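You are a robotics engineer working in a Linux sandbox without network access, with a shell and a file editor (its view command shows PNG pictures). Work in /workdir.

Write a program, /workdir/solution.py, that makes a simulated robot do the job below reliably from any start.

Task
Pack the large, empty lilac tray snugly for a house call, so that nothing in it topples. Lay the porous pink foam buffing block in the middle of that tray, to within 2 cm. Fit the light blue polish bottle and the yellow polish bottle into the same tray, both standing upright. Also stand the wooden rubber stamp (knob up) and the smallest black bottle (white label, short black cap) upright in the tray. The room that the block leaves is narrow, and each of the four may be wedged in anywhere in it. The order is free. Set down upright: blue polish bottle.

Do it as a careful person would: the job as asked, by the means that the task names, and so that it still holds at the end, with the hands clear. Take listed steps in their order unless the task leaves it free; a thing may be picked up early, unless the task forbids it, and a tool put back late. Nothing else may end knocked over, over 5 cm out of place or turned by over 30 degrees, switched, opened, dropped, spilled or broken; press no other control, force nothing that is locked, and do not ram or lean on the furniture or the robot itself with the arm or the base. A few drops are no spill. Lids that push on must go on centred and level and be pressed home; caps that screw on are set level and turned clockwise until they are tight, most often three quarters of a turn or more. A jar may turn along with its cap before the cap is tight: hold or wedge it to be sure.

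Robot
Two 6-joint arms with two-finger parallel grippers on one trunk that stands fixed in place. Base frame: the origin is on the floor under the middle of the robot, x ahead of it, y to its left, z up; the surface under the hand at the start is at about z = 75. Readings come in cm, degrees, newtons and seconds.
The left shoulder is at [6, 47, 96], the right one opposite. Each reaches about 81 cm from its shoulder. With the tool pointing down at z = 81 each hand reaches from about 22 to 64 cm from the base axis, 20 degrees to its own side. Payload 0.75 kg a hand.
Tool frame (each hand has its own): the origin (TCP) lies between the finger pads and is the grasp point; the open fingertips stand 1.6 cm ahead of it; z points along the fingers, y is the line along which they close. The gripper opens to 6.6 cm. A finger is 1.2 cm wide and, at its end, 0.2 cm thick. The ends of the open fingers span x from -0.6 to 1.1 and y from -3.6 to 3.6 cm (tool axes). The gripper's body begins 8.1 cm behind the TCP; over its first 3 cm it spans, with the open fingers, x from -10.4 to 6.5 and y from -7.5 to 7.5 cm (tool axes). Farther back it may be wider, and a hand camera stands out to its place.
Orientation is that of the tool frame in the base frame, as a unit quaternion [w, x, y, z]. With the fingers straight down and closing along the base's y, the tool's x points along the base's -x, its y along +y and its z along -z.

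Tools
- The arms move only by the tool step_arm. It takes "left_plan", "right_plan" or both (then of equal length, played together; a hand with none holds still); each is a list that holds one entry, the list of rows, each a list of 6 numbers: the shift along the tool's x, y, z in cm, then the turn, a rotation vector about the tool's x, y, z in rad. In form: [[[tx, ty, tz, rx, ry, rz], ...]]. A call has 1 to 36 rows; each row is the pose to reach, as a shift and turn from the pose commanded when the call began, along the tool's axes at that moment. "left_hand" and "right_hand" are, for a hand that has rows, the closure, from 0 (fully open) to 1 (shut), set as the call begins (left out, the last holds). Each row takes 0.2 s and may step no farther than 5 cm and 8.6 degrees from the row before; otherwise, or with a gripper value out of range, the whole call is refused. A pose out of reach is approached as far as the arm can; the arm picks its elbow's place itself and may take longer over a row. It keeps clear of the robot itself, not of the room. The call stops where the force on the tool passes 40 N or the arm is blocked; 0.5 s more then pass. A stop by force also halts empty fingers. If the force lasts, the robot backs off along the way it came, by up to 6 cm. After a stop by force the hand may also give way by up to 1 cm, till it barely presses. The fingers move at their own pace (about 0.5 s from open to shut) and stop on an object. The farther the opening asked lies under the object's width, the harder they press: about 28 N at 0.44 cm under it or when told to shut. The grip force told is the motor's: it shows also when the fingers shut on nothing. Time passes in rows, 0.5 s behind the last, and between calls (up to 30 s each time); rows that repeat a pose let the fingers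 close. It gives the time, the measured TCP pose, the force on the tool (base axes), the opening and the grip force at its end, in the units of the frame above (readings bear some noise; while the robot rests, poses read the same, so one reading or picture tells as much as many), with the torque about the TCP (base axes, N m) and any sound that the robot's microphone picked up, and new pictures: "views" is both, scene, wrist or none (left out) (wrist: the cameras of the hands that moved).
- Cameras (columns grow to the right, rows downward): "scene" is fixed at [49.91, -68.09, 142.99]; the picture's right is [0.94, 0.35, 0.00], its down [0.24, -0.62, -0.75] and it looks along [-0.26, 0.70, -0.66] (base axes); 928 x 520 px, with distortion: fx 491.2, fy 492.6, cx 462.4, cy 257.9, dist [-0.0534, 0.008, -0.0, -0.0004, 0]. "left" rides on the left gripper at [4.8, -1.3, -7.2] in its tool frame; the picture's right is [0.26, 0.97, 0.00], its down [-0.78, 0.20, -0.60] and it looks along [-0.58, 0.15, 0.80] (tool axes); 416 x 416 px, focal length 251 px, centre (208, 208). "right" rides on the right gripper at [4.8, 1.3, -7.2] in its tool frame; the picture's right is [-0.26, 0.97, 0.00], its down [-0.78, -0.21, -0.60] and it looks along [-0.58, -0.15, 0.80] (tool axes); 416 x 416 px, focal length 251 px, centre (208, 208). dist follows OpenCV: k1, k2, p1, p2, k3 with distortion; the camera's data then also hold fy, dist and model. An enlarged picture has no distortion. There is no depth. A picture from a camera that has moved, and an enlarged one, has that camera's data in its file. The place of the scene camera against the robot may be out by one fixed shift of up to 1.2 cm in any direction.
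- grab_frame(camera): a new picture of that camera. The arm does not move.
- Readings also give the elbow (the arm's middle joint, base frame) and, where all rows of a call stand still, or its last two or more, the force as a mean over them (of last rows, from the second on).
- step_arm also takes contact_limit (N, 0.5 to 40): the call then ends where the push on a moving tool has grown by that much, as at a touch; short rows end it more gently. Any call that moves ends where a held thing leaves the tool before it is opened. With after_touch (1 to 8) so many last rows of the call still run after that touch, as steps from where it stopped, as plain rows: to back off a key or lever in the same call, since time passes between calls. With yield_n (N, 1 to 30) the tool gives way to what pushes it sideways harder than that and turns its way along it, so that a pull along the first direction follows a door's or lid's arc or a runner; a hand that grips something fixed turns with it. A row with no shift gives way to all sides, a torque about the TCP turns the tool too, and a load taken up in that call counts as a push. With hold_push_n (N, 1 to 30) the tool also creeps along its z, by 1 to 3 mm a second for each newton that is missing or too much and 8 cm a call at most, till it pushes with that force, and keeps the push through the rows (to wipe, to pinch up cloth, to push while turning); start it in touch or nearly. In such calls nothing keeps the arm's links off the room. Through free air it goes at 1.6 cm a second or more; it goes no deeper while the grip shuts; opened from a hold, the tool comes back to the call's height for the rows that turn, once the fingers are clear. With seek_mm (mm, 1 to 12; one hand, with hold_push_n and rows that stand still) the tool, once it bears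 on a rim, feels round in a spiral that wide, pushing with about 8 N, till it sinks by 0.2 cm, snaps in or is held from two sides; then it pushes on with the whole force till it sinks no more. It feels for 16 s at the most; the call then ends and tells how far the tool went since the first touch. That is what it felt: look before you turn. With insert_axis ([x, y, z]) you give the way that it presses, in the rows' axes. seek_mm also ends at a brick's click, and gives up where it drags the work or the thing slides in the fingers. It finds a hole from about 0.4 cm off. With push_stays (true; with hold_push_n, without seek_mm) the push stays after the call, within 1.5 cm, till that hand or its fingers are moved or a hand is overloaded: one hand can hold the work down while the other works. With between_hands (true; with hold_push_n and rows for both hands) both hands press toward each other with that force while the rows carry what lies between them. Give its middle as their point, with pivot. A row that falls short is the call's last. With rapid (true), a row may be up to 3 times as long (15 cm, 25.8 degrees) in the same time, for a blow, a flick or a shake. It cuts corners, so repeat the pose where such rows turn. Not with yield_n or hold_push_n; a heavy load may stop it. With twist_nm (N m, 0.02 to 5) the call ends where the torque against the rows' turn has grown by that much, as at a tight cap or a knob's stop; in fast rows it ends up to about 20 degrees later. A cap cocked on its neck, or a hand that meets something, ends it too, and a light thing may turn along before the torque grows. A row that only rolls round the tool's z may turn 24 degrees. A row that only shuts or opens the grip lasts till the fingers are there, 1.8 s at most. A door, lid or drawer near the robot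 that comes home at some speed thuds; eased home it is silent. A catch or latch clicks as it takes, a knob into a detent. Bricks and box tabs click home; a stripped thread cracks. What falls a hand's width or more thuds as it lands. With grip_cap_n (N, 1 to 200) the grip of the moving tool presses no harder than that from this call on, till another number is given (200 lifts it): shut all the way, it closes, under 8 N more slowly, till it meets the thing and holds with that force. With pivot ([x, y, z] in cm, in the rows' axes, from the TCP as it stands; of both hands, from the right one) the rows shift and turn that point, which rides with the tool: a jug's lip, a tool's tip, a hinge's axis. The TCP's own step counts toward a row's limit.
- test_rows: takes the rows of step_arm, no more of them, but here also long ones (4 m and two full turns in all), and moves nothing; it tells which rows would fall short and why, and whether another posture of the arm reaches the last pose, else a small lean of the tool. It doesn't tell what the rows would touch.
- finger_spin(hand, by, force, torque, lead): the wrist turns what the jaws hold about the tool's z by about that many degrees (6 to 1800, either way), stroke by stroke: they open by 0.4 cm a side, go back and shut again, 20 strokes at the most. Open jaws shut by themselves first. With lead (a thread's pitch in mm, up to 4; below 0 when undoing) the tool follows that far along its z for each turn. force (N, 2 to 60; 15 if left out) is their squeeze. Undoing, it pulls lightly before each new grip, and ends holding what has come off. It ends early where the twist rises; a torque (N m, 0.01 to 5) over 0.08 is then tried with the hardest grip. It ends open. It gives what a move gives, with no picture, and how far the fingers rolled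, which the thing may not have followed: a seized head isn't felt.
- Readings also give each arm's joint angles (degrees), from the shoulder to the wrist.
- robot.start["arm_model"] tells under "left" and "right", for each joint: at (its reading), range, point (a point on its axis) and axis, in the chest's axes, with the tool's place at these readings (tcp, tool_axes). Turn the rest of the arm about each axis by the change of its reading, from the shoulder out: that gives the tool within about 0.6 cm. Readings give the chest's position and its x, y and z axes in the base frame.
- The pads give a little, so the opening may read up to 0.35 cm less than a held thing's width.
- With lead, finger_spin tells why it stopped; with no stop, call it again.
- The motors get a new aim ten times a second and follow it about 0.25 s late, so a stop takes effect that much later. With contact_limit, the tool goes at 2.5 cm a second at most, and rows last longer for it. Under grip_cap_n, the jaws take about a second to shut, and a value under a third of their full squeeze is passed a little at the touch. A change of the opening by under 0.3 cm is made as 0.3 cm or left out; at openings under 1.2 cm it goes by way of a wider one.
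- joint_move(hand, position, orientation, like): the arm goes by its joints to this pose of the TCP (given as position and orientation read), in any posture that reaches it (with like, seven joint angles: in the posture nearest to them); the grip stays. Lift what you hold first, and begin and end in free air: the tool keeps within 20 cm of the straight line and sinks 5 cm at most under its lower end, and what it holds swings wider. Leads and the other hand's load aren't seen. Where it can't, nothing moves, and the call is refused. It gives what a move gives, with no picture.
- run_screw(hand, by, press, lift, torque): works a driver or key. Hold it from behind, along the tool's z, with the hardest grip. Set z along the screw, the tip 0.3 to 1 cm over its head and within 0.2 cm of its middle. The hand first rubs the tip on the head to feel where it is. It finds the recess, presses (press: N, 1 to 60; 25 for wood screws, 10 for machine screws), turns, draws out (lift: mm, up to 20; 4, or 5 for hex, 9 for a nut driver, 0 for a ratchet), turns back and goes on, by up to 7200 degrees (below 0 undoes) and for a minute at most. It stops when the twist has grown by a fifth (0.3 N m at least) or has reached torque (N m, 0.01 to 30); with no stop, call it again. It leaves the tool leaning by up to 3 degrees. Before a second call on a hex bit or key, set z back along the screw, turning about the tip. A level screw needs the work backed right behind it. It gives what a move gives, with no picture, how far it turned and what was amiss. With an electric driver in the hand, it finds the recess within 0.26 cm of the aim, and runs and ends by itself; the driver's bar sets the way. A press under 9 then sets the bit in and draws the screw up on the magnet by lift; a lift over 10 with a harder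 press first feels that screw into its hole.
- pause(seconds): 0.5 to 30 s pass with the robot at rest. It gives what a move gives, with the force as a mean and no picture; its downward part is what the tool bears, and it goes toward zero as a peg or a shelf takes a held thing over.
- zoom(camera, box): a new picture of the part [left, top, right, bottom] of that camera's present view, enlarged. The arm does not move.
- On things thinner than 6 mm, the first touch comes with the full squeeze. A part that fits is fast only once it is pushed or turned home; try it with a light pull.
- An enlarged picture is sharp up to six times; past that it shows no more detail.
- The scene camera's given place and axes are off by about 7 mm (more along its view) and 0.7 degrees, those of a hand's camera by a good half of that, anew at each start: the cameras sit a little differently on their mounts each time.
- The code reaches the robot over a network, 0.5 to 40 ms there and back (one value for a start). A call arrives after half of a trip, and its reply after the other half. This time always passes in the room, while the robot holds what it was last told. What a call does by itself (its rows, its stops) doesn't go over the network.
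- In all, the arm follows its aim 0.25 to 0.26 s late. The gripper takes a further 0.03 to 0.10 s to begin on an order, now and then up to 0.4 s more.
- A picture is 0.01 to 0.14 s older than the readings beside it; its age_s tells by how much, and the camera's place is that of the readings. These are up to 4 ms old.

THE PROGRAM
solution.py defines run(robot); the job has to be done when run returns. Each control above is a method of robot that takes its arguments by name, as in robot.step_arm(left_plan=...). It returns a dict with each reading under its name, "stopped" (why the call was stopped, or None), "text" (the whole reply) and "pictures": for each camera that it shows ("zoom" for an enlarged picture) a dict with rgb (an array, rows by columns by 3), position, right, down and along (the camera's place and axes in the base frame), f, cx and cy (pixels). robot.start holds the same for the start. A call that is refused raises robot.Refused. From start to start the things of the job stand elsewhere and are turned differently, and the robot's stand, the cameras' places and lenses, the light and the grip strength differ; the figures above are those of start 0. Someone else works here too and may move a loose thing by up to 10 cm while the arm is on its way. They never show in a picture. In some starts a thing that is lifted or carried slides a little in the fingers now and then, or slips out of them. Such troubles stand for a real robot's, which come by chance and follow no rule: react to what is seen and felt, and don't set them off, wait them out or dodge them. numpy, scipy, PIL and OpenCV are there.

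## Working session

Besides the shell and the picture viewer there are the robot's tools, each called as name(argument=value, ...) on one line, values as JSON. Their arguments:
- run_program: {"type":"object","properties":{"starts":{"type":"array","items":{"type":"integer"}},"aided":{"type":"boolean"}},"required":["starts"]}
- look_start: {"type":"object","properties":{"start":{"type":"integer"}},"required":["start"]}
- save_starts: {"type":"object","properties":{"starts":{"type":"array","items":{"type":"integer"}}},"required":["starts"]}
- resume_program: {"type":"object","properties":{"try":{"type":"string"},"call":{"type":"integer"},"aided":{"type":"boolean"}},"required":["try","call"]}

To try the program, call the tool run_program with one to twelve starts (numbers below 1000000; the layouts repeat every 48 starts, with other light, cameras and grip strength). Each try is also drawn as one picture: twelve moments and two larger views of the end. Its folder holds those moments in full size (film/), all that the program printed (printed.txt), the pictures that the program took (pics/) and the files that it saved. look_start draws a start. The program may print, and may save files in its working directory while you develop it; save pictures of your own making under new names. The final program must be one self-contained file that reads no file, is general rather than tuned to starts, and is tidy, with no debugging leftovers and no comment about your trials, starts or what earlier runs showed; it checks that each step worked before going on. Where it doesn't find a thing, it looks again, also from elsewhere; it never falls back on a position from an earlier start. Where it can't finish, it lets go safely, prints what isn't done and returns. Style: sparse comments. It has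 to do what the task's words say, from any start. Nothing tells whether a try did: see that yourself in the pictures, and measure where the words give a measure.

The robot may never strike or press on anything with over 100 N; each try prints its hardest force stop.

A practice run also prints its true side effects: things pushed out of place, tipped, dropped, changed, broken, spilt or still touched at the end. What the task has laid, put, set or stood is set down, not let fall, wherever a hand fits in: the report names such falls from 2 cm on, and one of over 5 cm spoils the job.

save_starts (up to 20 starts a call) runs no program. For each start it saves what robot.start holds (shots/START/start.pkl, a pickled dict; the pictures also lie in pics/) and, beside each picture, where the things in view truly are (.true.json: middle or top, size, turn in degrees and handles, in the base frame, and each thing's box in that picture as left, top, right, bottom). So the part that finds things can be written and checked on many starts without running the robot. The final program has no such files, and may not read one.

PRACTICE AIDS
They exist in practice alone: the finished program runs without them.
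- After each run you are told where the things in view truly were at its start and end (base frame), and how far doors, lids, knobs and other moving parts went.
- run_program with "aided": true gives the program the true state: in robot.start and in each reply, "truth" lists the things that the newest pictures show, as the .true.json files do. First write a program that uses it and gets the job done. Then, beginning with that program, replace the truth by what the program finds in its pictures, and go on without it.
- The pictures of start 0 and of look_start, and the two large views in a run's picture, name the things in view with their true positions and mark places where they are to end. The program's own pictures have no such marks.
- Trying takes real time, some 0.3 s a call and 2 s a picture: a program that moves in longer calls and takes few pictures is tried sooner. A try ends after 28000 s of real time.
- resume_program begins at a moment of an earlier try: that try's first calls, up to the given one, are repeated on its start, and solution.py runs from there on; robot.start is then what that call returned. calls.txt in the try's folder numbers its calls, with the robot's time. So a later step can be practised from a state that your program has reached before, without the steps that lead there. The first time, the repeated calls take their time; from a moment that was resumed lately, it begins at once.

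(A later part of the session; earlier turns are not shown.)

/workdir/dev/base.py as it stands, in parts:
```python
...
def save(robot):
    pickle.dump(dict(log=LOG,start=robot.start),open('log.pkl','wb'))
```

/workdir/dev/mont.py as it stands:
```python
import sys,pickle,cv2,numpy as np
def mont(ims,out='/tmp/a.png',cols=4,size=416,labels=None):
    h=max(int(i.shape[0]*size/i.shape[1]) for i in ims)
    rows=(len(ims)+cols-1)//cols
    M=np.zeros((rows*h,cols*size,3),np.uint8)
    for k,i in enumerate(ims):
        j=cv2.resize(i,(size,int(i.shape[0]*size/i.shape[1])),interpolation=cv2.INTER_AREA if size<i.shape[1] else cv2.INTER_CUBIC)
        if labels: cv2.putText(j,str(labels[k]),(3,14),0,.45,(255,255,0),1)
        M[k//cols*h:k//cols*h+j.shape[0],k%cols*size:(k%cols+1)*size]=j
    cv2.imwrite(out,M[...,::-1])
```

run_program(starts=[230,1001,2222,3333,4444,5555,6006,8123,9050,12345,45678,654321], aided=false)

```text
start 230: the program ran to its end; ended at 298 s after 185 calls; force stops 0; side effects: none; picture: runs/038_start230/film.png
truly, at the start (base frame, cm): buffing block middle [36.7, -12.9, 76.2], turned 0.0 degrees; swab tray top [26.7, -1.4, 75.4], turned -137.0 degrees; primer bottle middle [32.0, 27.0, 77.4], turned -90.0 degrees; rubber stamp middle [29.8, -32.4, 78.3], turned 83.0 degrees; sky polish bottle middle [40.0, 18.0, 77.4], turned -90.0 degrees; lemon polish bottle middle [40.0, -18.0, 77.4], turned -90.0 degrees; sky brush cap middle [40.0, 18.0, 78.9], turned -90.0 degrees; primer brush cap middle [32.0, 27.0, 78.7], turned -90.0 degrees; lemon brush cap middle [40.0, -18.0, 78.9], turned -90.0 degrees; ninety second button middle [52.0, 39.0, 85.0], slid to -0.0 (shut 0.0, open 0.2); swab tray middle [26.7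, -1.4, 75.9], turned -137.0 degrees; practice nail middle [50.5, -21.5, 78.6], turned 0.0 degrees; practice nail middle [51.1, -26.7, 78.6], turned 0.0 degrees; practice nail middle [50.5, -31.9, 78.6], turned 0.0 degrees; sixty second button middle [52.0, 43.0, 85.0], slid to -0.0 (shut 0.0, open 0.2); quilted arm rest middle [60.8, 3.4, 77.2]
truly, at the end (base frame, cm): buffing block middle [27.5, -2.0, 76.6], turned 31.0 degrees; swab tray top [26.7, -1.4, 75.4], turned -137.0 degrees; primer bottle middle [26.1, -6.2, 77.8], turned -168.0 degrees; rubber stamp middle [22.5, -1.9, 78.7], turned 44.0 degrees; sky polish bottle middle [25.1, 0.0, 77.8], turned -125.0 degrees; lemon polish bottle middle [27.8, 2.3, 77.8], turned -52.0 degrees; ninety second button middle [52.0, 39.0, 85.0], slid to -0.0 (shut 0.0, open 0.2); sixty second button middle [52.0, 43.0, 85.0], slid to -0.0 (shut 0.0, open 0.2); thirty second button middle [52.0, 47.0, 85.0], slid to -0.0 (shut 0.0, open 0.2); practice nail middle [51.1, -37.1, 78.6], turned 0.0 degrees; practice nail middle [50.5, -31.9, 78.6], turned 0.0 degrees; black nail stand middle [51.1, -37.1, 76.8], turned 0.0 degrees; practice nail middle [51.1, -26.7, 78.6], turned 0.0 degrees; pink nail stand middle [50.5, -31.9, 76.8], turned 0.0 degrees; gel curing lamp middle [57.5, 43.0, 80.0], turned -90.0 degrees; emery board middle [48.8, -54.5, 75.2], turned -88.0 degrees
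truly, parts that move: ninety second button slides from 0 (shut) to 2 (open) mm: -0 at the start, -0 to -0 on the way, -0 at the end; sixty second button slides from 0 (shut) to 2 (open) mm: -0 at the start, -0 to -0 on the way, -0 at the end; thirty second button slides from 0 (shut) to 2 (open) mm: -0 at the start, -0 to -0 on the way, -0 at the end
All five things are in the tray.

start 1001: the program ran to its end; ended at 370 s after 213 calls; force stops 0; side effects: none; picture: runs/038_start1001/film.png
truly, at the start (base frame, cm): buffing block middle [39.5, -14.5, 76.2], turned 0.0 degrees; swab tray top [43.4, 3.1, 75.4], turned 49.0 degrees; primer bottle middle [37.0, 22.0, 77.4], turned -90.0 degrees; rubber stamp middle [46.5, -28.2, 78.3], turned 2.0 degrees; sky polish bottle middle [45.0, 13.0, 77.4], turned -90.0 degrees; lemon polish bottle middle [45.0, -23.0, 77.4], turned -90.0 degrees; primer brush cap middle [37.0, 22.0, 78.7], turned -90.0 degrees; sky brush cap middle [45.0, 13.0, 78.9], turned -90.0 degrees; lemon brush cap middle [45.0, -23.0, 78.9], turned -90.0 degrees; swab tray middle [43.4, 3.1, 75.9], turned 49.0 degrees; ninety second button middle [57.0, 34.0, 85.0], slid to -0.0 (shut 0.0, open 0.2); practice nail middle [55.5, -26.5, 78.6], turned 0.0 degrees; sixty second button middle [57.0, 38.0, 85.0], slid to -0.0 (shut 0.0, open 0.2); gold nail stand middle [55.5, -26.5, 76.8], turned 0.0 degrees; practice nail middle [56.1, -31.7, 78.6], turned 0.0 degrees; thirty second button middle [57.0, 42.0, 85.0], slid to -0.0 (shut 0.0, open 0.2)
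truly, at the end (base frame, cm): buffing block middle [44.3, 2.5, 76.6], turned 37.0 degrees; swab tray top [43.5, 3.1, 75.4], turned 49.0 degrees; primer bottle middle [43.3, -1.8, 77.8], turned -56.0 degrees; rubber stamp middle [39.2, 2.1, 78.7], turned 49.0 degrees; sky polish bottle middle [41.8, 4.3, 77.8], turned -100.0 degrees; lemon polish bottle middle [44.4, 6.6, 77.8], turned -101.0 degrees; sixty second button middle [57.0, 38.0, 85.0], slid to -0.0 (shut 0.0, open 0.2); thirty second button middle [57.0, 42.0, 85.0], slid to -0.0 (shut 0.0, open 0.2); ninety second button middle [57.0, 34.0, 85.0], slid to -0.0 (shut 0.0, open 0.2); practice nail middle [55.5, -36.9, 78.6], turned 0.0 degrees; practice nail middle [56.1, -42.1, 78.6], turned 0.0 degrees; practice nail middle [56.1, -31.7, 78.6], turned 0.0 degrees; pink nail stand middle [55.5, -36.9, 76.8], turned 0.0 degrees; practice nail middle [55.5, -26.5, 78.6], turned 0.0 degrees; black nail stand middle [56.1, -42.1, 76.8], turned 0.0 degrees; silver nail stand middle [56.1, -31.7, 76.8], turned 0.0 degrees
truly, parts that move: ninety second button slides from 0 (shut) to 2 (open) mm: -0 at the start, -0 to -0 on the way, -0 at the end; sixty second button slides from 0 (shut) to 2 (open) mm: -0 at the start, -0 to -0 on the way, -0 at the end; thirty second button slides from 0 (shut) to 2 (open) mm: -0 at the start, -0 to -0 on the way, -0 at the end; rhinestone box lid turns from 0 (shut) to 115 (open) degrees: -0 at the start, -0 to -0 on the way, -0 at the end
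All five things are in the tray.

start 2222: the program ran to its end; ended at 389 s after 247 calls; force stops 0; side effects: none; picture: runs/038_start2222/film.png
truly, at the start (base frame, cm): buffing block middle [40.0, -12.6, 76.2], turned 0.0 degrees; swab tray top [34.1, 11.7, 75.4], turned -97.0 degrees; primer bottle middle [37.0, 27.0, 77.4], turned -90.0 degrees; rubber stamp middle [39.1, -27.9, 78.3], turned 45.0 degrees; sky polish bottle middle [45.0, 18.0, 77.4], turned -90.0 degrees; lemon polish bottle middle [45.0, -18.0, 77.4], turned -90.0 degrees; primer brush cap middle [37.0, 27.0, 78.7], turned -90.0 degrees; ninety second button middle [57.0, 39.0, 85.0], slid to -0.0 (shut 0.0, open 0.2); sky brush cap middle [45.0, 18.0, 78.9], turned -90.0 degrees; sixty second button middle [57.0, 43.0, 85.0], slid to -0.0 (shut 0.0, open 0.2); thirty second button middle [57.0, 47.0, 85.0], slid to -0.0 (shut 0.0, open 0.2); gel curing lamp middle [62.5, 43.0, 80.0], turned -90.0 degrees; lemon brush cap middle [45.0, -18.0, 78.9], turned -90.0 degrees; swab tray middle [34.1, 11.7, 75.9], turned -97.0 degrees; practice nail middle [55.5, -21.5, 78.6], turned 0.0 degrees; quilted arm rest middle [65.8, 3.4, 77.2]
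truly, at the end (base frame, cm): buffing block middle [35.2, 11.4, 76.6], turned 95.0 degrees; swab tray top [34.1, 11.6, 75.4], turned -96.0 degrees; primer bottle middle [37.5, 15.0, 77.8], turned -140.0 degrees; rubber stamp middle [31.9, 15.4, 78.7], turned 85.0 degrees; sky polish bottle middle [32.0, 12.1, 77.8], turned -111.0 degrees; lemon polish bottle middle [32.3, 8.8, 77.8], turned -17.0 degrees; ninety second button middle [57.0, 39.0, 85.0], slid to -0.0 (shut 0.0, open 0.2); sixty second button middle [57.0, 43.0, 85.0], slid to -0.0 (shut 0.0, open 0.2); thirty second button middle [57.0, 47.0, 85.0], slid to -0.0 (shut 0.0, open 0.2); primer brush cap middle [37.5, 15.0, 79.1], turned -140.0 degrees; sky brush cap middle [32.0, 12.1, 79.3], turned -111.0 degrees; practice nail middle [56.1, -37.1, 78.6], turned 0.0 degrees; practice nail middle [55.5, -31.9, 78.6], turned 0.0 degrees; lemon brush cap middle [32.3, 8.8, 79.3], turned -17.0 degrees; black nail stand middle [56.1, -37.1, 76.8], turned 0.0 degrees; practice nail middle [56.1, -26.7, 78.6], turned 0.0 degrees
truly, parts that move: ninety second button slides from 0 (shut) to 2 (open) mm: -0 at the start, -0 to -0 on the way, -0 at the end; sixty second button slides from 0 (shut) to 2 (open) mm: -0 at the start, -0 to -0 on the way, -0 at the end; thirty second button slides from 0 (shut) to 2 (open) mm: -0 at the start, -0 to -0 on the way, -0 at the end; rhinestone box lid turns from 0 (shut) to 115 (open) degrees: -0 at the start, -0 to -0 on the way, -0 at the end
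All five things are in the tray.

start 3333: the program ran to its end; ended at 368 s after 225 calls; force stops 0; side effects: none; picture: runs/038_start3333/film.png
truly, at the start (base frame, cm): buffing block middle [31.8, -9.7, 76.2], turned 0.0 degrees; swab tray top [36.3, 5.0, 75.4], turned 47.0 degrees; primer bottle middle [32.0, 27.0, 77.4], turned -90.0 degrees; rubber stamp middle [34.1, -37.7, 78.3], turned -34.0 degrees; sky polish bottle middle [40.0, 18.0, 77.4], turned -90.0 degrees; lemon polish bottle middle [40.0, -18.0, 77.4], turned -90.0 degrees; sky brush cap middle [40.0, 18.0, 78.9], turned -90.0 degrees; primer brush cap middle [32.0, 27.0, 78.7], turned -90.0 degrees; swab tray middle [36.3, 5.0, 75.9], turned 47.0 degrees; lemon brush cap middle [40.0, -18.0, 78.9], turned -90.0 degrees; ninety second button middle [52.0, 39.0, 85.0], slid to -0.0 (shut 0.0, open 0.2); quilted arm rest middle [60.8, 3.4, 77.2]; practice nail middle [50.5, -21.5, 78.6], turned 0.0 degrees; sixty second button middle [52.0, 43.0, 85.0], slid to -0.0 (shut 0.0, open 0.2); practice nail middle [51.1, -26.7, 78.6], turned 0.0 degrees; gold nail stand middle [50.5, -21.5, 76.8], turned 0.0 degrees
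truly, at the end (base frame, cm): buffing block middle [37.1, 4.1, 76.6], turned 58.0 degrees; swab tray top [36.5, 4.9, 75.4], turned 46.0 degrees; primer bottle middle [41.4, 5.3, 77.8], turned -132.0 degrees; rubber stamp middle [37.0, 9.3, 78.7], turned -45.0 degrees; sky polish bottle middle [35.0, 6.7, 77.8], turned -136.0 degrees; lemon polish bottle middle [33.0, 3.8, 77.8], turned -43.0 degrees; ninety second button middle [52.0, 39.0, 85.0], slid to -0.0 (shut 0.0, open 0.2); sixty second button middle [52.0, 43.0, 85.0], slid to -0.0 (shut 0.0, open 0.2); practice nail middle [51.1, -37.1, 78.6], turned 0.0 degrees; practice nail middle [50.5, -31.9, 78.6], turned 0.0 degrees; black nail stand middle [51.1, -37.1, 76.8], turned 0.0 degrees; practice nail middle [51.1, -26.7, 78.6], turned 0.0 degrees; pink nail stand middle [50.5, -31.9, 76.8], turned 0.0 degrees; gel curing lamp middle [57.5, 43.0, 80.0], turned -90.0 degrees; emery board middle [48.8, -54.5, 75.2], turned -88.0 degrees; practice nail middle [50.5, -21.5, 78.6], turned 0.0 degrees
truly, parts that move: ninety second button slides from 0 (shut) to 2 (open) mm: -0 at the start, -0 to -0 on the way, -0 at the end; sixty second button slides from 0 (shut) to 2 (open) mm: -0 at the start, -0 to -0 on the way, -0 at the end; rhinestone box lid turns from 0 (shut) to 115 (open) degrees: -0 at the start, -0 to -0 on the way, -0 at the end
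Trying again: the left arm was stopped: stopped in row 7 (left hand): the held thing left the tool; the commanded pose is now the measured one
All five things are in the tray.

start 4444: the program ran to its end; ended at 350 s after 201 calls; force stops 0; side effects: none; picture: runs/038_start4444/film.png
truly, at the start (base frame, cm): buffing block middle [34.2, -7.5, 76.2], turned 0.0 degrees; swab tray top [30.2, 3.3, 75.4], turned 74.0 degrees; primer bottle middle [32.0, 27.0, 77.4], turned -90.0 degrees; rubber stamp middle [43.7, -32.7, 78.3], turned 178.0 degrees; sky polish bottle middle [40.0, 18.0, 77.4], turned -90.0 degrees; lemon polish bottle middle [40.0, -18.0, 77.4], turned -90.0 degrees; sky brush cap middle [40.0, 18.0, 78.9], turned -90.0 degrees; primer brush cap middle [32.0, 27.0, 78.7], turned -90.0 degrees; swab tray middle [30.2, 3.3, 75.9], turned 74.0 degrees; lemon brush cap middle [40.0, -18.0, 78.9], turned -90.0 degrees; ninety second button middle [52.0, 39.0, 85.0], slid to -0.0 (shut 0.0, open 0.2); practice nail middle [50.5, -21.5, 78.6], turned 0.0 degrees; quilted arm rest middle [60.8, 3.4, 77.2]; gold nail stand middle [50.5, -21.5, 76.8], turned 0.0 degrees; practice nail middle [51.1, -26.7, 78.6], turned 0.0 degrees; silver nail stand middle [51.1, -26.7, 76.8], turned 0.0 degrees
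truly, at the end (base frame, cm): buffing block middle [31.5, 3.6, 76.6], turned 86.0 degrees; swab tray top [30.2, 3.4, 75.4], turned 74.0 degrees; primer bottle middle [34.3, 6.1, 77.8], turned -148.0 degrees; rubber stamp middle [28.7, 7.3, 78.7], turned -106.0 degrees; sky polish bottle middle [28.1, 4.0, 77.8], turned -107.0 degrees; lemon polish bottle middle [28.2, 0.8, 77.8], turned -76.0 degrees; ninety second button middle [52.0, 39.0, 85.0], slid to -0.0 (shut 0.0, open 0.2); practice nail middle [51.1, -37.1, 78.6], turned 0.0 degrees; practice nail middle [50.5, -31.9, 78.6], turned 0.0 degrees; black nail stand middle [51.1, -37.1, 76.8], turned 0.0 degrees; practice nail middle [51.1, -26.7, 78.6], turned 0.0 degrees; pink nail stand middle [50.5, -31.9, 76.8], turned 0.0 degrees; gel curing lamp middle [57.5, 43.0, 80.0], turned -90.0 degrees; practice nail middle [50.5, -21.5, 78.6], turned 0.0 degrees; emery board middle [48.8, -54.5, 75.2], turned -88.0 degrees; silver nail stand middle [51.1, -26.7, 76.8], turned 0.0 degrees
truly, parts that move: ninety second button slides from 0 (shut) to 2 (open) mm: -0 at the start, -0 to -0 on the way, -0 at the end; rhinestone box lid turns from 0 (shut) to 115 (open) degrees: -0 at the start, -0 to -0 on the way, -0 at the end
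All five things are in the tray.

start 5555: the program ran to its end; ended at 348 s after 210 calls; force stops 0; side effects: none; picture: runs/038_start5555/film.png
truly, at the start (base frame, cm): buffing block middle [24.5, -27.2, 76.2], turned 0.0 degrees; swab tray top [28.0, -4.2, 75.4], turned -42.0 degrees; primer bottle middle [32.0, 22.0, 77.4], turned -90.0 degrees; rubber stamp middle [42.1, -34.8, 78.3], turned 139.0 degrees; sky polish bottle middle [40.0, 13.0, 77.4], turned -90.0 degrees; lemon polish bottle middle [40.0, -23.0, 77.4], turned -90.0 degrees; sky brush cap middle [40.0, 13.0, 78.9], turned -90.0 degrees; lemon brush cap middle [40.0, -23.0, 78.9], turned -90.0 degrees; practice nail middle [50.5, -36.9, 78.6], turned 0.0 degrees; primer brush cap middle [32.0, 22.0, 78.7], turned -90.0 degrees; practice nail middle [51.1, -31.7, 78.6], turned 0.0 degrees; practice nail middle [50.5, -26.5, 78.6], turned 0.0 degrees; practice nail middle [51.1, -42.1, 78.6], turned 0.0 degrees; pink nail stand middle [50.5, -36.9, 76.8], turned 0.0 degrees; silver nail stand middle [51.1, -31.7, 76.8], turned 0.0 degrees; gold nail stand middle [50.5, -26.5, 76.8], turned 0.0 degrees
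truly, at the end (base frame, cm): buffing block middle [28.7, -3.3, 76.6], turned 127.0 degrees; swab tray top [28.1, -4.1, 75.4], turned -42.0 degrees; primer bottle middle [32.8, -4.7, 77.8], turned -146.0 degrees; rubber stamp middle [29.0, -8.5, 78.7], turned -131.0 degrees; sky polish bottle middle [26.8, -6.1, 77.8], turned -131.0 degrees; lemon polish bottle middle [24.6, -3.3, 77.8], turned -28.0 degrees; thirty second button middle [52.0, 42.0, 85.0], slid to -0.0 (shut 0.0, open 0.2); sixty second button middle [52.0, 38.0, 85.0], slid to -0.0 (shut 0.0, open 0.2); ninety second button middle [52.0, 34.0, 85.0], slid to -0.0 (shut 0.0, open 0.2); practice nail middle [50.5, -36.9, 78.6], turned 0.0 degrees; practice nail middle [51.1, -42.1, 78.6], turned 0.0 degrees; practice nail middle [51.1, -31.7, 78.6], turned 0.0 degrees; pink nail stand middle [50.5, -36.9, 76.8], turned 0.0 degrees; practice nail middle [50.5, -26.5, 78.6], turned 0.0 degrees; black nail stand middle [51.1, -42.1, 76.8], turned 0.0 degrees; silver nail stand middle [51.1, -31.7, 76.8], turned 0.0 degrees
truly, parts that move: thirty second button slides from 0 (shut) to 2 (open) mm: -0 at the start, -0 to -0 on the way, -0 at the end; sixty second button slides from 0 (shut) to 2 (open) mm: -0 at the start, -0 to -0 on the way, -0 at the end; ninety second button slides from 0 (shut) to 2 (open) mm: -0 at the start, -0 to -0 on the way, -0 at the end; rhinestone box lid turns from 0 (shut) to 115 (open) degrees: -0 at the start, -0 to -0 on the way, -0 at the end
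Trying again: the buffing block is no longer under the hand
All five things are in the tray.

start 6006: the program ran to its end; ended at 297 s after 191 calls; force stops 0; side effects: none; picture: runs/038_start6006/film.png
truly, at the start (base frame, cm): buffing block middle [39.0, -22.8, 76.2], turned 0.0 degrees; swab tray top [35.5, 0.7, 75.4], turned -141.0 degrees; primer bottle middle [37.0, 27.0, 77.4], turned -90.0 degrees; rubber stamp middle [34.8, -38.9, 78.3], turned 124.0 degrees; sky polish bottle middle [45.0, 18.0, 77.4], turned -90.0 degrees; lemon polish bottle middle [45.0, -18.0, 77.4], turned -90.0 degrees; sky brush cap middle [45.0, 18.0, 78.9], turned -90.0 degrees; primer brush cap middle [37.0, 27.0, 78.7], turned -90.0 degrees; swab tray middle [35.5, 0.7, 75.9], turned -141.0 degrees; lemon brush cap middle [45.0, -18.0, 78.9], turned -90.0 degrees; practice nail middle [55.5, -21.5, 78.6], turned 0.0 degrees; practice nail middle [56.1, -26.7, 78.6], turned 0.0 degrees; quilted arm rest middle [65.8, 3.4, 77.2]; practice nail middle [55.5, -31.9, 78.6], turned 0.0 degrees; gold nail stand middle [55.5, -21.5, 76.8], turned 0.0 degrees; silver nail stand middle [56.1, -26.7, 76.8], turned 0.0 degrees
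truly, at the end (base frame, cm): buffing block middle [36.4, 0.3, 76.6], turned 27.0 degrees; swab tray top [35.6, 0.8, 75.4], turned -141.0 degrees; primer bottle middle [34.7, -3.9, 77.8], turned -67.0 degrees; rubber stamp middle [31.1, 0.6, 78.7], turned 129.0 degrees; sky polish bottle middle [34.3, 2.5, 77.8], turned -111.0 degrees; lemon polish bottle middle [37.1, 4.5, 77.8], turned -140.0 degrees; practice nail middle [56.1, -37.1, 78.6], turned 0.0 degrees; practice nail middle [55.5, -31.9, 78.6], turned 0.0 degrees; black nail stand middle [56.1, -37.1, 76.8], turned 0.0 degrees; practice nail middle [56.1, -26.7, 78.6], turned 0.0 degrees; pink nail stand middle [55.5, -31.9, 76.8], turned 0.0 degrees; emery board middle [53.8, -54.5, 75.2], turned -88.0 degrees; practice nail middle [55.5, -21.5, 78.6], turned 0.0 degrees; silver nail stand middle [56.1, -26.7, 76.8], turned 0.0 degrees; lemon brush cap middle [37.1, 4.5, 79.3], turned -140.0 degrees; primer brush cap middle [34.7, -3.9, 79.1], turned -67.0 degrees
All five things are in the tray.

start 8123: the program ran to its end; ended at 321 s after 198 calls; force stops 0; side effects: none; picture: runs/038_start8123/film.png
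truly, at the start (base frame, cm): buffing block middle [26.2, -12.4, 76.2], turned 0.0 degrees; swab tray top [27.4, -0.4, 75.4], turned 106.0 degrees; primer bottle middle [32.0, 22.0, 77.4], turned -90.0 degrees; rubber stamp middle [33.8, -28.5, 78.3], turned 176.0 degrees; sky polish bottle middle [40.0, 13.0, 77.4], turned -90.0 degrees; lemon polish bottle middle [40.0, -23.0, 77.4], turned -90.0 degrees; sky brush cap middle [40.0, 13.0, 78.9], turned -90.0 degrees; primer brush cap middle [32.0, 22.0, 78.7], turned -90.0 degrees; lemon brush cap middle [40.0, -23.0, 78.9], turned -90.0 degrees; ninety second button middle [52.0, 34.0, 85.0], slid to -0.0 (shut 0.0, open 0.2); practice nail middle [50.5, -26.5, 78.6], turned 0.0 degrees; sixty second button middle [52.0, 38.0, 85.0], slid to -0.0 (shut 0.0, open 0.2); swab tray middle [27.4, -0.4, 75.9], turned 106.0 degrees; practice nail middle [51.1, -31.7, 78.6], turned 0.0 degrees; gold nail stand middle [50.5, -26.5, 76.8], turned 0.0 degrees; thirty second button middle [52.0, 42.0, 85.0], slid to -0.0 (shut 0.0, open 0.2)
truly, at the end (base frame, cm): buffing block middle [28.4, 0.1, 76.6], turned 94.0 degrees; swab tray top [27.5, -0.4, 75.4], turned 106.0 degrees; primer bottle middle [31.3, -3.2, 77.8], turned -87.0 degrees; rubber stamp middle [26.0, -4.5, 78.7], turned -73.0 degrees; sky polish bottle middle [25.3, -1.3, 77.8], turned -102.0 degrees; lemon polish bottle middle [24.9, 2.3, 77.8], turned -38.0 degrees; thirty second button middle [52.0, 42.0, 85.0], slid to -0.0 (shut 0.0, open 0.2); sixty second button middle [52.0, 38.0, 85.0], slid to -0.0 (shut 0.0, open 0.2); ninety second button middle [52.0, 34.0, 85.0], slid to -0.0 (shut 0.0, open 0.2); practice nail middle [50.5, -36.9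, 78.6], turned 0.0 degrees; practice nail middle [51.1, -42.1, 78.6], turned 0.0 degrees; practice nail middle [51.1, -31.7, 78.6], turned 0.0 degrees; pink nail stand middle [50.5, -36.9, 76.8], turned 0.0 degrees; practice nail middle [50.5, -26.5, 78.6], turned 0.0 degrees; black nail stand middle [51.1, -42.1, 76.8], turned 0.0 degrees; silver nail stand middle [51.1, -31.7, 76.8], turned 0.0 degrees
truly, parts that move: ninety second button slides from 0 (shut) to 2 (open) mm: -0 at the start, -0 to -0 on the way, -0 at the end; sixty second button slides from 0 (shut) to 2 (open) mm: -0 at the start, -0 to -0 on the way, -0 at the end; thirty second button slides from 0 (shut) to 2 (open) mm: -0 at the start, -0 to -0 on the way, -0 at the end
Trying again: the buffing block is no longer under the hand
All five things are in the tray.

start 9050: the program ran to its end; ended at 388 s after 200 calls; force stops 0; side effects: none; picture: runs/038_start9050/film.png
truly, at the start (base frame, cm): buffing block middle [33.0, -11.1, 76.2], turned 0.0 degrees; swab tray top [43.3, -0.4, 75.4], turned -6.0 degrees; primer bottle middle [32.0, 22.0, 77.4], turned -90.0 degrees; rubber stamp middle [34.4, -22.2, 78.3], turned 16.0 degrees; sky polish bottle middle [40.0, 13.0, 77.4], turned -90.0 degrees; lemon polish bottle middle [40.0, -23.0, 77.4], turned -90.0 degrees; primer brush cap middle [32.0, 22.0, 78.7], turned -90.0 degrees; sky brush cap middle [40.0, 13.0, 78.9], turned -90.0 degrees; lemon brush cap middle [40.0, -23.0, 78.9], turned -90.0 degrees; ninety second button middle [52.0, 34.0, 85.0], slid to -0.0 (shut 0.0, open 0.2); swab tray middle [43.3, -0.4, 75.9], turned -6.0 degrees; sixty second button middle [52.0, 38.0, 85.0],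 slid to -0.0 (shut 0.0, open 0.2); practice nail middle [50.5, -26.5, 78.6], turned 0.0 degrees; practice nail middle [51.1, -31.7, 78.6], turned 0.0 degrees; gold nail stand middle [50.5, -26.5, 76.8], turned 0.0 degrees; practice nail middle [50.5, -36.9, 78.6], turned 0.0 degrees
truly, at the end (base frame, cm): buffing block middle [43.6, 0.7, 76.6], turned 6.0 degrees; swab tray top [43.3, -0.2, 75.4], turned -6.0 degrees; primer bottle middle [40.0, 2.9, 77.8], turned -111.0 degrees; rubber stamp middle [39.7, -2.6, 78.7], turned -10.0 degrees; sky polish bottle middle [43.3, -2.7, 77.8], turned -59.0 degrees; lemon polish bottle middle [46.7, -2.0, 77.8], turned -123.0 degrees; sixty second button middle [52.0, 38.0, 85.0], slid to -0.0 (shut 0.0, open 0.2); ninety second button middle [52.0, 34.0, 85.0], slid to -0.0 (shut 0.0, open 0.2); practice nail middle [50.5, -36.9, 78.6], turned 0.0 degrees; practice nail middle [51.1, -42.1, 78.6], turned 0.0 degrees; practice nail middle [51.1, -31.7, 78.6], turned 0.0 degrees; pink nail stand middle [50.5, -36.9, 76.8], turned 0.0 degrees; black nail stand middle [51.1, -42.1, 76.8], turned 0.0 degrees; practice nail middle [50.5, -26.5, 78.6], turned 0.0 degrees; silver nail stand middle [51.1, -31.7, 76.8], turned 0.0 degrees; gel curing lamp middle [57.5, 38.0, 80.0], turned -90.0 degrees
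truly, parts that move: ninety second button slides from 0 (shut) to 2 (open) mm: -0 at the start, -0 to -0 on the way, -0 at the end; sixty second button slides from 0 (shut) to 2 (open) mm: -0 at the start, -0 to -0 on the way, -0 at the end; thirty second button slides from 0 (shut) to 2 (open) mm: -0 at the start, -0 to -0 on the way, -0 at the end
All five things are in the tray.

start 12345: the program ran to its end; ended at 339 s after 196 calls; force stops 0; side effects: none; picture: runs/038_start12345/film.png
truly, at the start (base frame, cm): buffing block middle [32.1, -22.9, 76.2], turned 0.0 degrees; swab tray top [31.2, 7.3, 75.4], turned -82.0 degrees; primer bottle middle [32.0, 27.0, 77.4], turned -90.0 degrees; rubber stamp middle [41.4, -36.1, 78.3], turned 132.0 degrees; sky polish bottle middle [40.0, 18.0, 77.4], turned -90.0 degrees; lemon polish bottle middle [40.0, -18.0, 77.4], turned -90.0 degrees; lemon brush cap middle [40.0, -18.0, 78.9], turned -90.0 degrees; practice nail middle [50.5, -21.5, 78.6], turned 0.0 degrees; sky brush cap middle [40.0, 18.0, 78.9], turned -90.0 degrees; practice nail middle [51.1, -26.7, 78.6], turned 0.0 degrees; primer brush cap middle [32.0, 27.0, 78.7], turned -90.0 degrees; gold nail stand middle [50.5, -21.5, 76.8], turned 0.0 degrees; practice nail middle [50.5, -31.9, 78.6], turned 0.0 degrees; silver nail stand middle [51.1, -26.7, 76.8], turned 0.0 degrees; pink nail stand middle [50.5, -31.9, 76.8], turned 0.0 degrees; swab tray middle [31.2, 7.3, 75.9], turned -82.0 degrees
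truly, at the end (base frame, cm): buffing block middle [32.4, 7.4, 76.6], turned 110.0 degrees; swab tray top [31.3, 7.5, 75.4], turned -82.0 degrees; primer bottle middle [33.7, 11.5, 77.8], turned -131.0 degrees; rubber stamp middle [28.2, 10.4, 78.7], turned -83.0 degrees; sky polish bottle middle [29.0, 7.2, 77.8], turned -100.0 degrees; lemon polish bottle middle [30.2, 4.1, 77.8], turned -52.0 degrees; practice nail middle [51.1, -37.1, 78.6], turned 0.0 degrees; practice nail middle [50.5, -31.9, 78.6], turned 0.0 degrees; black nail stand middle [51.1, -37.1, 76.8], turned 0.0 degrees; primer brush cap middle [33.7, 11.5, 79.1], turned -131.0 degrees; practice nail middle [51.1, -26.7, 78.6], turned 0.0 degrees; pink nail stand middle [50.5, -31.9, 76.8], turned 0.0 degrees; practice nail middle [50.5, -21.5, 78.6], turned 0.0 degrees; emery board middle [48.8, -54.5, 75.2], turned -88.0 degrees; silver nail stand middle [51.1, -26.7, 76.8], turned 0.0 degrees; sky brush cap middle [29.0, 7.2, 79.3], turned -100.0 degrees
truly, parts that move: ninety second button slides from 0 (shut) to 2 (open) mm: -0 at the start, -0 to -0 on the way, -0 at the end; rhinestone box lid turns from 0 (shut) to 115 (open) degrees: -0 at the start, -0 to -0 on the way, -0 at the end
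Trying again: the buffing block is no longer under the hand
All five things are in the tray.

start 45678: the program ran to its end; ended at 303 s after 185 calls; force stops 0; side effects: none; picture: runs/038_start45678/film.png
truly, at the start (base frame, cm): buffing block middle [30.0, -11.4, 76.2], turned 0.0 degrees; swab tray top [30.7, -3.8, 75.4], turned -2.0 degrees; primer bottle middle [32.0, 32.0, 77.4], turned -90.0 degrees; rubber stamp middle [36.3, -32.2, 78.3], turned 82.0 degrees; sky polish bottle middle [40.0, 23.0, 77.4], turned -90.0 degrees; lemon polish bottle middle [40.0, -13.0, 77.4], turned -90.0 degrees; sky brush cap middle [40.0, 23.0, 78.9], turned -90.0 degrees; lemon brush cap middle [40.0, -13.0, 78.9], turned -90.0 degrees; primer brush cap middle [32.0, 32.0, 78.7], turned -90.0 degrees; swab tray middle [30.7, -3.8, 75.9], turned -2.0 degrees; practice nail middle [50.5, -16.5, 78.6], turned 0.0 degrees; practice nail middle [51.1, -21.7, 78.6], turned 0.0 degrees; practice nail middle [50.5, -26.9, 78.6], turned 0.0 degrees; gold nail stand middle [50.5, -16.5, 76.8], turned 0.0 degrees; silver nail stand middle [51.1, -21.7, 76.8], turned 0.0 degrees; pink nail stand middle [50.5, -26.9, 76.8], turned 0.0 degrees
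truly, at the end (base frame, cm): buffing block middle [30.9, -2.6, 76.6], turned 10.0 degrees; swab tray top [30.8, -3.7, 75.4], turned -2.0 degrees; primer bottle middle [27.2, -1.0, 77.8], turned -132.0 degrees; rubber stamp middle [27.0, -6.2, 78.7], turned 87.0 degrees; sky polish bottle middle [30.5, -6.3, 77.8], turned -163.0 degrees; lemon polish bottle middle [34.0, -5.5, 77.8], turned -93.0 degrees; ninety second button middle [52.0, 44.0, 85.0], slid to -0.0 (shut 0.0, open 0.2); sixty second button middle [52.0, 48.0, 85.0], slid to -0.0 (shut 0.0, open 0.2); thirty second button middle [52.0, 52.0, 85.0], slid to -0.0 (shut 0.0, open 0.2); practice nail middle [51.1, -32.1, 78.6], turned 0.0 degrees; practice nail middle [50.5, -26.9, 78.6], turned 0.0 degrees; emery board middle [48.8, -49.5, 75.2], turned -88.0 degrees; black nail stand middle [51.1, -32.1, 76.8], turned 0.0 degrees; pink nail stand middle [50.5, -26.9, 76.8], turned 0.0 degrees; practice nail middle [51.1, -21.7, 78.6], turned 0.0 degrees; gel curing lamp middle [57.5, 48.0, 80.0], turned -90.0 degrees
truly, parts that move: ninety second button slides from 0 (shut) to 2 (open) mm: -0 at the start, -0 to -0 on the way, -0 at the end; sixty second button slides from 0 (shut) to 2 (open) mm: -0 at the start, -0 to -0 on the way, -0 at the end; thirty second button slides from 0 (shut) to 2 (open) mm: -0 at the start, -0 to -0 on the way, -0 at the end; rhinestone box lid turns from 0 (shut) to 115 (open) degrees: -0 at the start, -0 to -0 on the way, -0 at the end
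All five things are in the tray.

start 654321: the program ran to its end; ended at 412 s after 243 calls; force stops 0; side effects: none; picture: runs/038_start654321/film.png
truly, at the start (base frame, cm): buffing block middle [29.2, -2.6, 76.2], turned 0.0 degrees; swab tray top [46.1, 0.0, 75.4], turned -147.0 degrees; primer bottle middle [37.0, 32.0, 77.4], turned -90.0 degrees; rubber stamp middle [39.6, -33.6, 78.3], turned -146.0 degrees; sky polish bottle middle [45.0, 23.0, 77.4], turned -90.0 degrees; lemon polish bottle middle [45.0, -13.0, 77.4], turned -90.0 degrees; lemon brush cap middle [45.0, -13.0, 78.9], turned -90.0 degrees; swab tray middle [46.1, 0.0, 75.9], turned -147.0 degrees; practice nail middle [55.5, -16.5, 78.6], turned 0.0 degrees; practice nail middle [56.1, -21.7, 78.6], turned 0.0 degrees; sky brush cap middle [45.0, 23.0, 78.9], turned -90.0 degrees; gold nail stand middle [55.5, -16.5, 76.8], turned 0.0 degrees; primer brush cap middle [37.0, 32.0, 78.7], turned -90.0 degrees; practice nail middle [55.5, -26.9, 78.6], turned 0.0 degrees; silver nail stand middle [56.1, -21.7, 76.8], turned 0.0 degrees; pink nail stand middle [55.5, -26.9, 76.8], turned 0.0 degrees
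truly, at the end (base frame, cm): buffing block middle [47.0, -0.7, 76.6], turned -159.0 degrees; swab tray top [46.2, 0.1, 75.4], turned -147.0 degrees; primer bottle middle [44.8, -4.3, 77.8], turned -161.0 degrees; rubber stamp middle [41.8, 0.2, 78.7], turned -57.0 degrees; sky polish bottle middle [44.9, 1.6, 77.8], turned -149.0 degrees; lemon polish bottle middle [48.3, 2.9, 77.8], turned -136.0 degrees; practice nail middle [56.1, -32.1, 78.6], turned 0.0 degrees; practice nail middle [55.5, -26.9, 78.6], turned 0.0 degrees; emery board middle [53.8, -49.5, 75.2], turned -88.0 degrees; black nail stand middle [56.1, -32.1, 76.8], turned 0.0 degrees; pink nail stand middle [55.5, -26.9, 76.8], turned 0.0 degrees; practice nail middle [56.1, -21.7, 78.6], turned 0.0 degrees; gel curing lamp middle [62.5, 48.0, 80.0], turned -90.0 degrees; silver nail stand middle [56.1, -21.7, 76.8], turned 0.0 degrees; practice nail middle [55.5, -16.5, 78.6], turned 0.0 degrees
truly, parts that move: sixty second button slides from 0 (shut) to 2 (open) mm: -0 at the start, -0 to -0 on the way, -0 at the end; ninety second button slides from 0 (shut) to 2 (open) mm: -0 at the start, -0 to -0 on the way, -0 at the end; rhinestone box lid turns from 0 (shut) to 115 (open) degrees: -0 at the start, -0 to -0 on the way, -0 at the end; thirty second button slides from 0 (shut) to 2 (open) mm: -0 at the start, -0 to -0 on the way, -0 at the end
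All five things are in the tray.
```

```bash
cd /workdir && cat /tmp/chk.py; ls runs/038_start230; cat runs/038_start3333/printed.txt; cmp solution.py <(cat solution.py) && md5sum solution.py; cp solution.py final_038.py
```

```text
import numpy as np
R={32:((33.2,6.0,-109),(34.1,5.7),(37.3,8.3),(31.7,10.2),(31.2,6.8),(30.6,3.6)),
33:((46.2,.1,-147),(45.8,1.0),(41.6,.2),(44.9,-4.1),(47.4,-1.7),(50.1,.5)),
34:((42.3,-7.3,-52),(43.0,-6.6),(47.0,-8.3),(42.2,-11.6),(40.9,-8.6),(39.0,-5.7)),
35:((28.1,-4.0,-42),(29.0,-3.1),(33.0,-4.5),(29.1,-8.3),(27.0,-5.9),(24.7,-3.1)),
36:((33.7,2.9,48),(34.7,2.4),(38.5,3.7),(34.0,7.3),(32.2,4.5),(30.4,1.9)),
37:((29.6,12.0,-122),(30.4,11.2),(34.1,13.5),(29.6,16.1),(27.8,13.4),(26.5,10.5)),
38:((26.7,-1.4,-137),(27.4,-2.0),(26.1,-5.8),(22.2,-1.8),(25.2,-.1),(27.9,2.3)),
39:((41.9,1.1,143),(42.6,1.8),(40.5,5.5),(37.5,1.0),(40.5,-.7),(43.7,-2.2)),
40:((29.8,4.9,120),(30.9,5.3),(30.5,9.6),(26.0,6.5),(27.8,3.8),(30.1,1.3)),
41:((43.5,3.2,49),(44.4,2.6),(43.3,-1.7),(39.1,2.2),(41.7,4.2),(44.4,6.6)),
42:((33.0,9.8,178),(33.0,8.6),(29.1,7.0),(29.7,12.5),(32.9,12.0),(36.4,11.2)),
43:((43.1,-.9,10),(43.1,.3),(38.9,1.1),(40.1,-4.0),(43.2,-3.2),(46.5,-2.1))}
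for s,(t,b,*o) in R.items():
    a=np.radians(t[2]);M=np.array([[np.cos(a),-np.sin(a)],[np.sin(a),np.cos(a)]])
    L=(np.array(o)-t[:2])@M
    print(s,'block off %.2f'%np.hypot(*(np.array(b)-t[:2])),'wall gaps',((np.array([5.2,4.2])-abs(L)).min(1)-[1,1.14,1.5,1.5]).round(2))
calls.txt
film
film.png
pics
printed.txt
solution.py
Trying again: the left arm was stopped: stopped in row 7 (left hand): the held thing left the tool; the commanded pose is now the measured one
All five things are in the tray.
2e187d2c17f2d2a6226f1baf8c1eebbd  solution.py
```

View /workdir/runs/038_start3333/film.png

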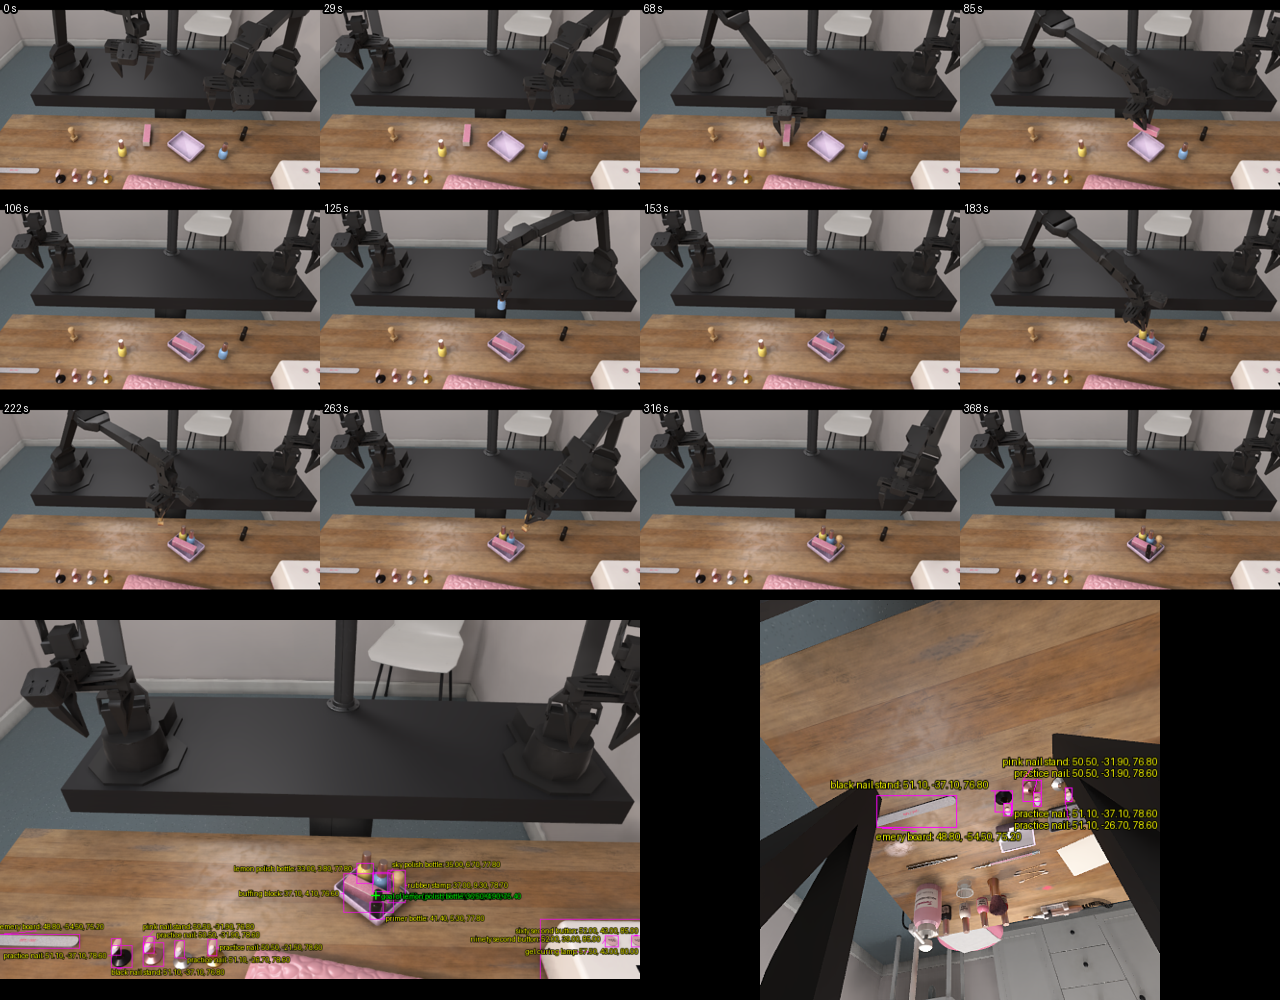

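```bash
cd /workdir && cat > /tmp/chk.py <<'E'
import numpy as np
R={230:((26.7,-1.4,-137),(27.5,-2.0),(26.1,-6.2),(22.5,-1.9),(25.1,0),(27.8,2.3)),
1001:((43.5,3.1,49),(44.3,2.5),(43.3,-1.8),(39.2,2.1),(41.8,4.3),(44.4,6.6)),
2222:((34.1,11.6,-96),(35.2,11.4),(37.5,15.0),(31.9,15.4),(32.0,12.1),(32.3,8.8)),
3333:((36.5,4.9,46),(37.1,4.1),(41.4,5.3),(37.0,9.3),(35.0,6.7),(33.0,3.8)),
4444:((30.2,3.4,74),(31.5,3.6),(34.3,6.1),(28.7,7.3),(28.1,4.0),(28.2,.8)),
5555:((28.1,-4.1,-42),(28.7,-3.3),(32.8,-4.7),(29.0,-8.5),(26.8,-6.1),(24.6,-3.3)),
6006:((35.6,.8,-141),(36.4,.3),(34.7,-3.9),(31.1,.6),(34.3,2.5),(37.1,4.5)),
8123:((27.5,-.4,106),(28.4,.1),(31.3,-3.2),(26.0,-4.5),(25.3,-1.3),(24.9,2.3)),
9050:((43.3,-.2,-6),(43.6,.7),(40.0,2.9),(39.7,-2.6),(43.3,-2.7),(46.7,-2.0)),
12345:((31.3,7.5,-82),(32.4,7.4),(33.7,11.5),(28.2,10.4),(29.0,7.2),(30.2,4.1)),
45678:((30.8,-3.7,-2),(30.9,-2.6),(27.2,-1.0),(27.0,-6.2),(30.5,-6.3),(34.0,-5.5)),
654321:((46.2,.1,-147),(47.0,-.7),(44.8,-4.3),(41.8,.2),(44.9,1.6),(48.3,2.9))}
for s,(t,b,*o) in R.items():
    a=np.radians(t[2]);M=np.array([[np.cos(a),-np.sin(a)],[np.sin(a),np.cos(a)]])
    L=(np.array(o)-t[:2])@M
    print(s,'block off %.2f'%np.hypot(*(np.array(b)-t[:2])),'wall gaps',((np.array([5.2,4.2])-abs(L)).min(1)-[1,1.14,1.5,1.5]).round(2))
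E
python3 /tmp/chk.py; cat /tmp/mont.py; grep -n -i -B3 -A2 "left the tool" runs/038_start3333/calls.txt | cut -c1-220; head -5 runs/038_start3333/calls.txt | cut -c1-200; ls runs/038_start3333/pics | head -100 | tr '\n' ' '; ls runs/038_start3333/film
```

```text
230 block off 1.00 wall gaps [0.1  0.56 0.58 0.37]
1001 block off 1.00 wall gaps [0.14 0.47 0.63 0.47]
2222 block off 1.12 wall gaps [0.17 0.47 0.56 0.73]
3333 block off 1.00 wall gaps [-0.05  0.36  0.37  0.48]
4444 block off 1.32 wall gaps [0.   0.54 0.52 0.65]
5555 block off 1.00 wall gaps [0.31 0.39 0.34 0.56]
6006 block off 0.94 wall gaps [0.11 0.38 0.56 0.21]
8123 block off 1.03 wall gaps [0.32 0.49 0.34 0.39]
9050 block off 0.95 wall gaps [0.46 0.3  0.21 0.13]
12345 block off 1.10 wall gaps [0.27 0.39 0.38 0.49]
45678 block off 1.10 wall gaps [0.51 0.35 0.09 0.44]
654321 block off 1.13 wall gaps [0.27 0.42 0.73 0.41]
import sys,glob
from PIL import Image,ImageDraw
run,a,b=sys.argv[1],int(sys.argv[2]),int(sys.argv[3]);S=int(sys.argv[5]) if len(sys.argv)>5 else 280
P=[p for p in sorted(glob.glob(f'runs/{run}/pics/*.png')) if a<=int(p.split('/')[-1][:3])<=b]
n=5;W=Image.new('RGB',(n*S,-(-len(P)//n)*S))
for i,p in enumerate(P):
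    im=Image.open(p).convert('RGB').resize((S,S));ImageDraw.Draw(im).text((4,4),p.split("/")[-1],fill='yellow');W.paste(im,(i%n*S,i//n*S))
W.save(sys.argv[4])
1 1.3 s step_arm
2 1.3 s grab_frame
3 4.4 s step_arm
4 4.4 s grab_frame
5 5.8 s step_arm
000_left.json 000_left.png 000_right.json 000_right.png 000_scene.json 000_scene.png 002_left.json 002_left.png 004_left.json 004_left.png 008_right.json 008_right.png 010_right.json 010_right.png 016_left.json 016_left.png 020_right.json 020_right.png 025_right.json 025_right.png 028_right.json 028_right.png 030_right.json 030_right.png 033_right.json 033_right.png 036_right.json 036_right.png 038_right.json 038_right.png 041_right.json 041_right.png 043_right.json 043_right.png 045_right.json 045_right.png 048_right.json 048_right.png 050_right.json 050_right.png 052_right.json 052_right.png 058_right.json 058_right.png 062_left.json 062_left.png 067_left.json 067_left.png 069_left.json 069_left.png 072_left.json 072_left.png 074_left.json 074_left.png 076_left.json 076_left.png 079_left.json 079_left.png 081_left.json 081_left.png 084_left.json 084_left.png 086_left.json 086_left.png 088_left.json 088_left.png 090_left.json 090_left.png 093_left.json 093_left.png 098_left.json 098_left.png 102_right.json 102_right.png 107_right.json 107_right.png 109_right.json 109_right.png 111_right.json 111_right.png 113_right.json 113_right.png 116_right.json 116_right.png 118_right.json 118_right.png 120_right.json 120_right.png 122_right.json 122_right.png 124_right.json 124_right.png 127_right.json 127_right.png 129_right.json 129_right.png 131_right.json 131_right.png 137_right.json 137_right.png 00_0s.png
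01_29s.png
02_68s.png
03_85s.png
04_106s.png
05_125s.png
06_153s.png
07_183s.png
08_222s.png
09_263s.png
10_316s.png
11_368s.png
```

```bash
cd /workdir && python3 /tmp/mont.py 038_start3333 185 225 /tmp/m1.png 260; python3 /tmp/mont.py 038_start5555 16 40 /tmp/m2.png 240; python3 /tmp/mont.py 038_start8123 16 40 /tmp/m3.png 240; python3 /tmp/mont.py 038_start12345 16 40 /tmp/m4.png 240; python3 - <<'E'
from PIL import Image
a=[Image.open(f'/tmp/m{i}.png') for i in (2,3,4)]
W=Image.new('RGB',(1200,sum(x.height+8 for x in a)));y=0
for x in a: W.paste(x,(0,y));y+=x.height+8
W.save('/tmp/m5.png')
E
```

```text
(no output)
```

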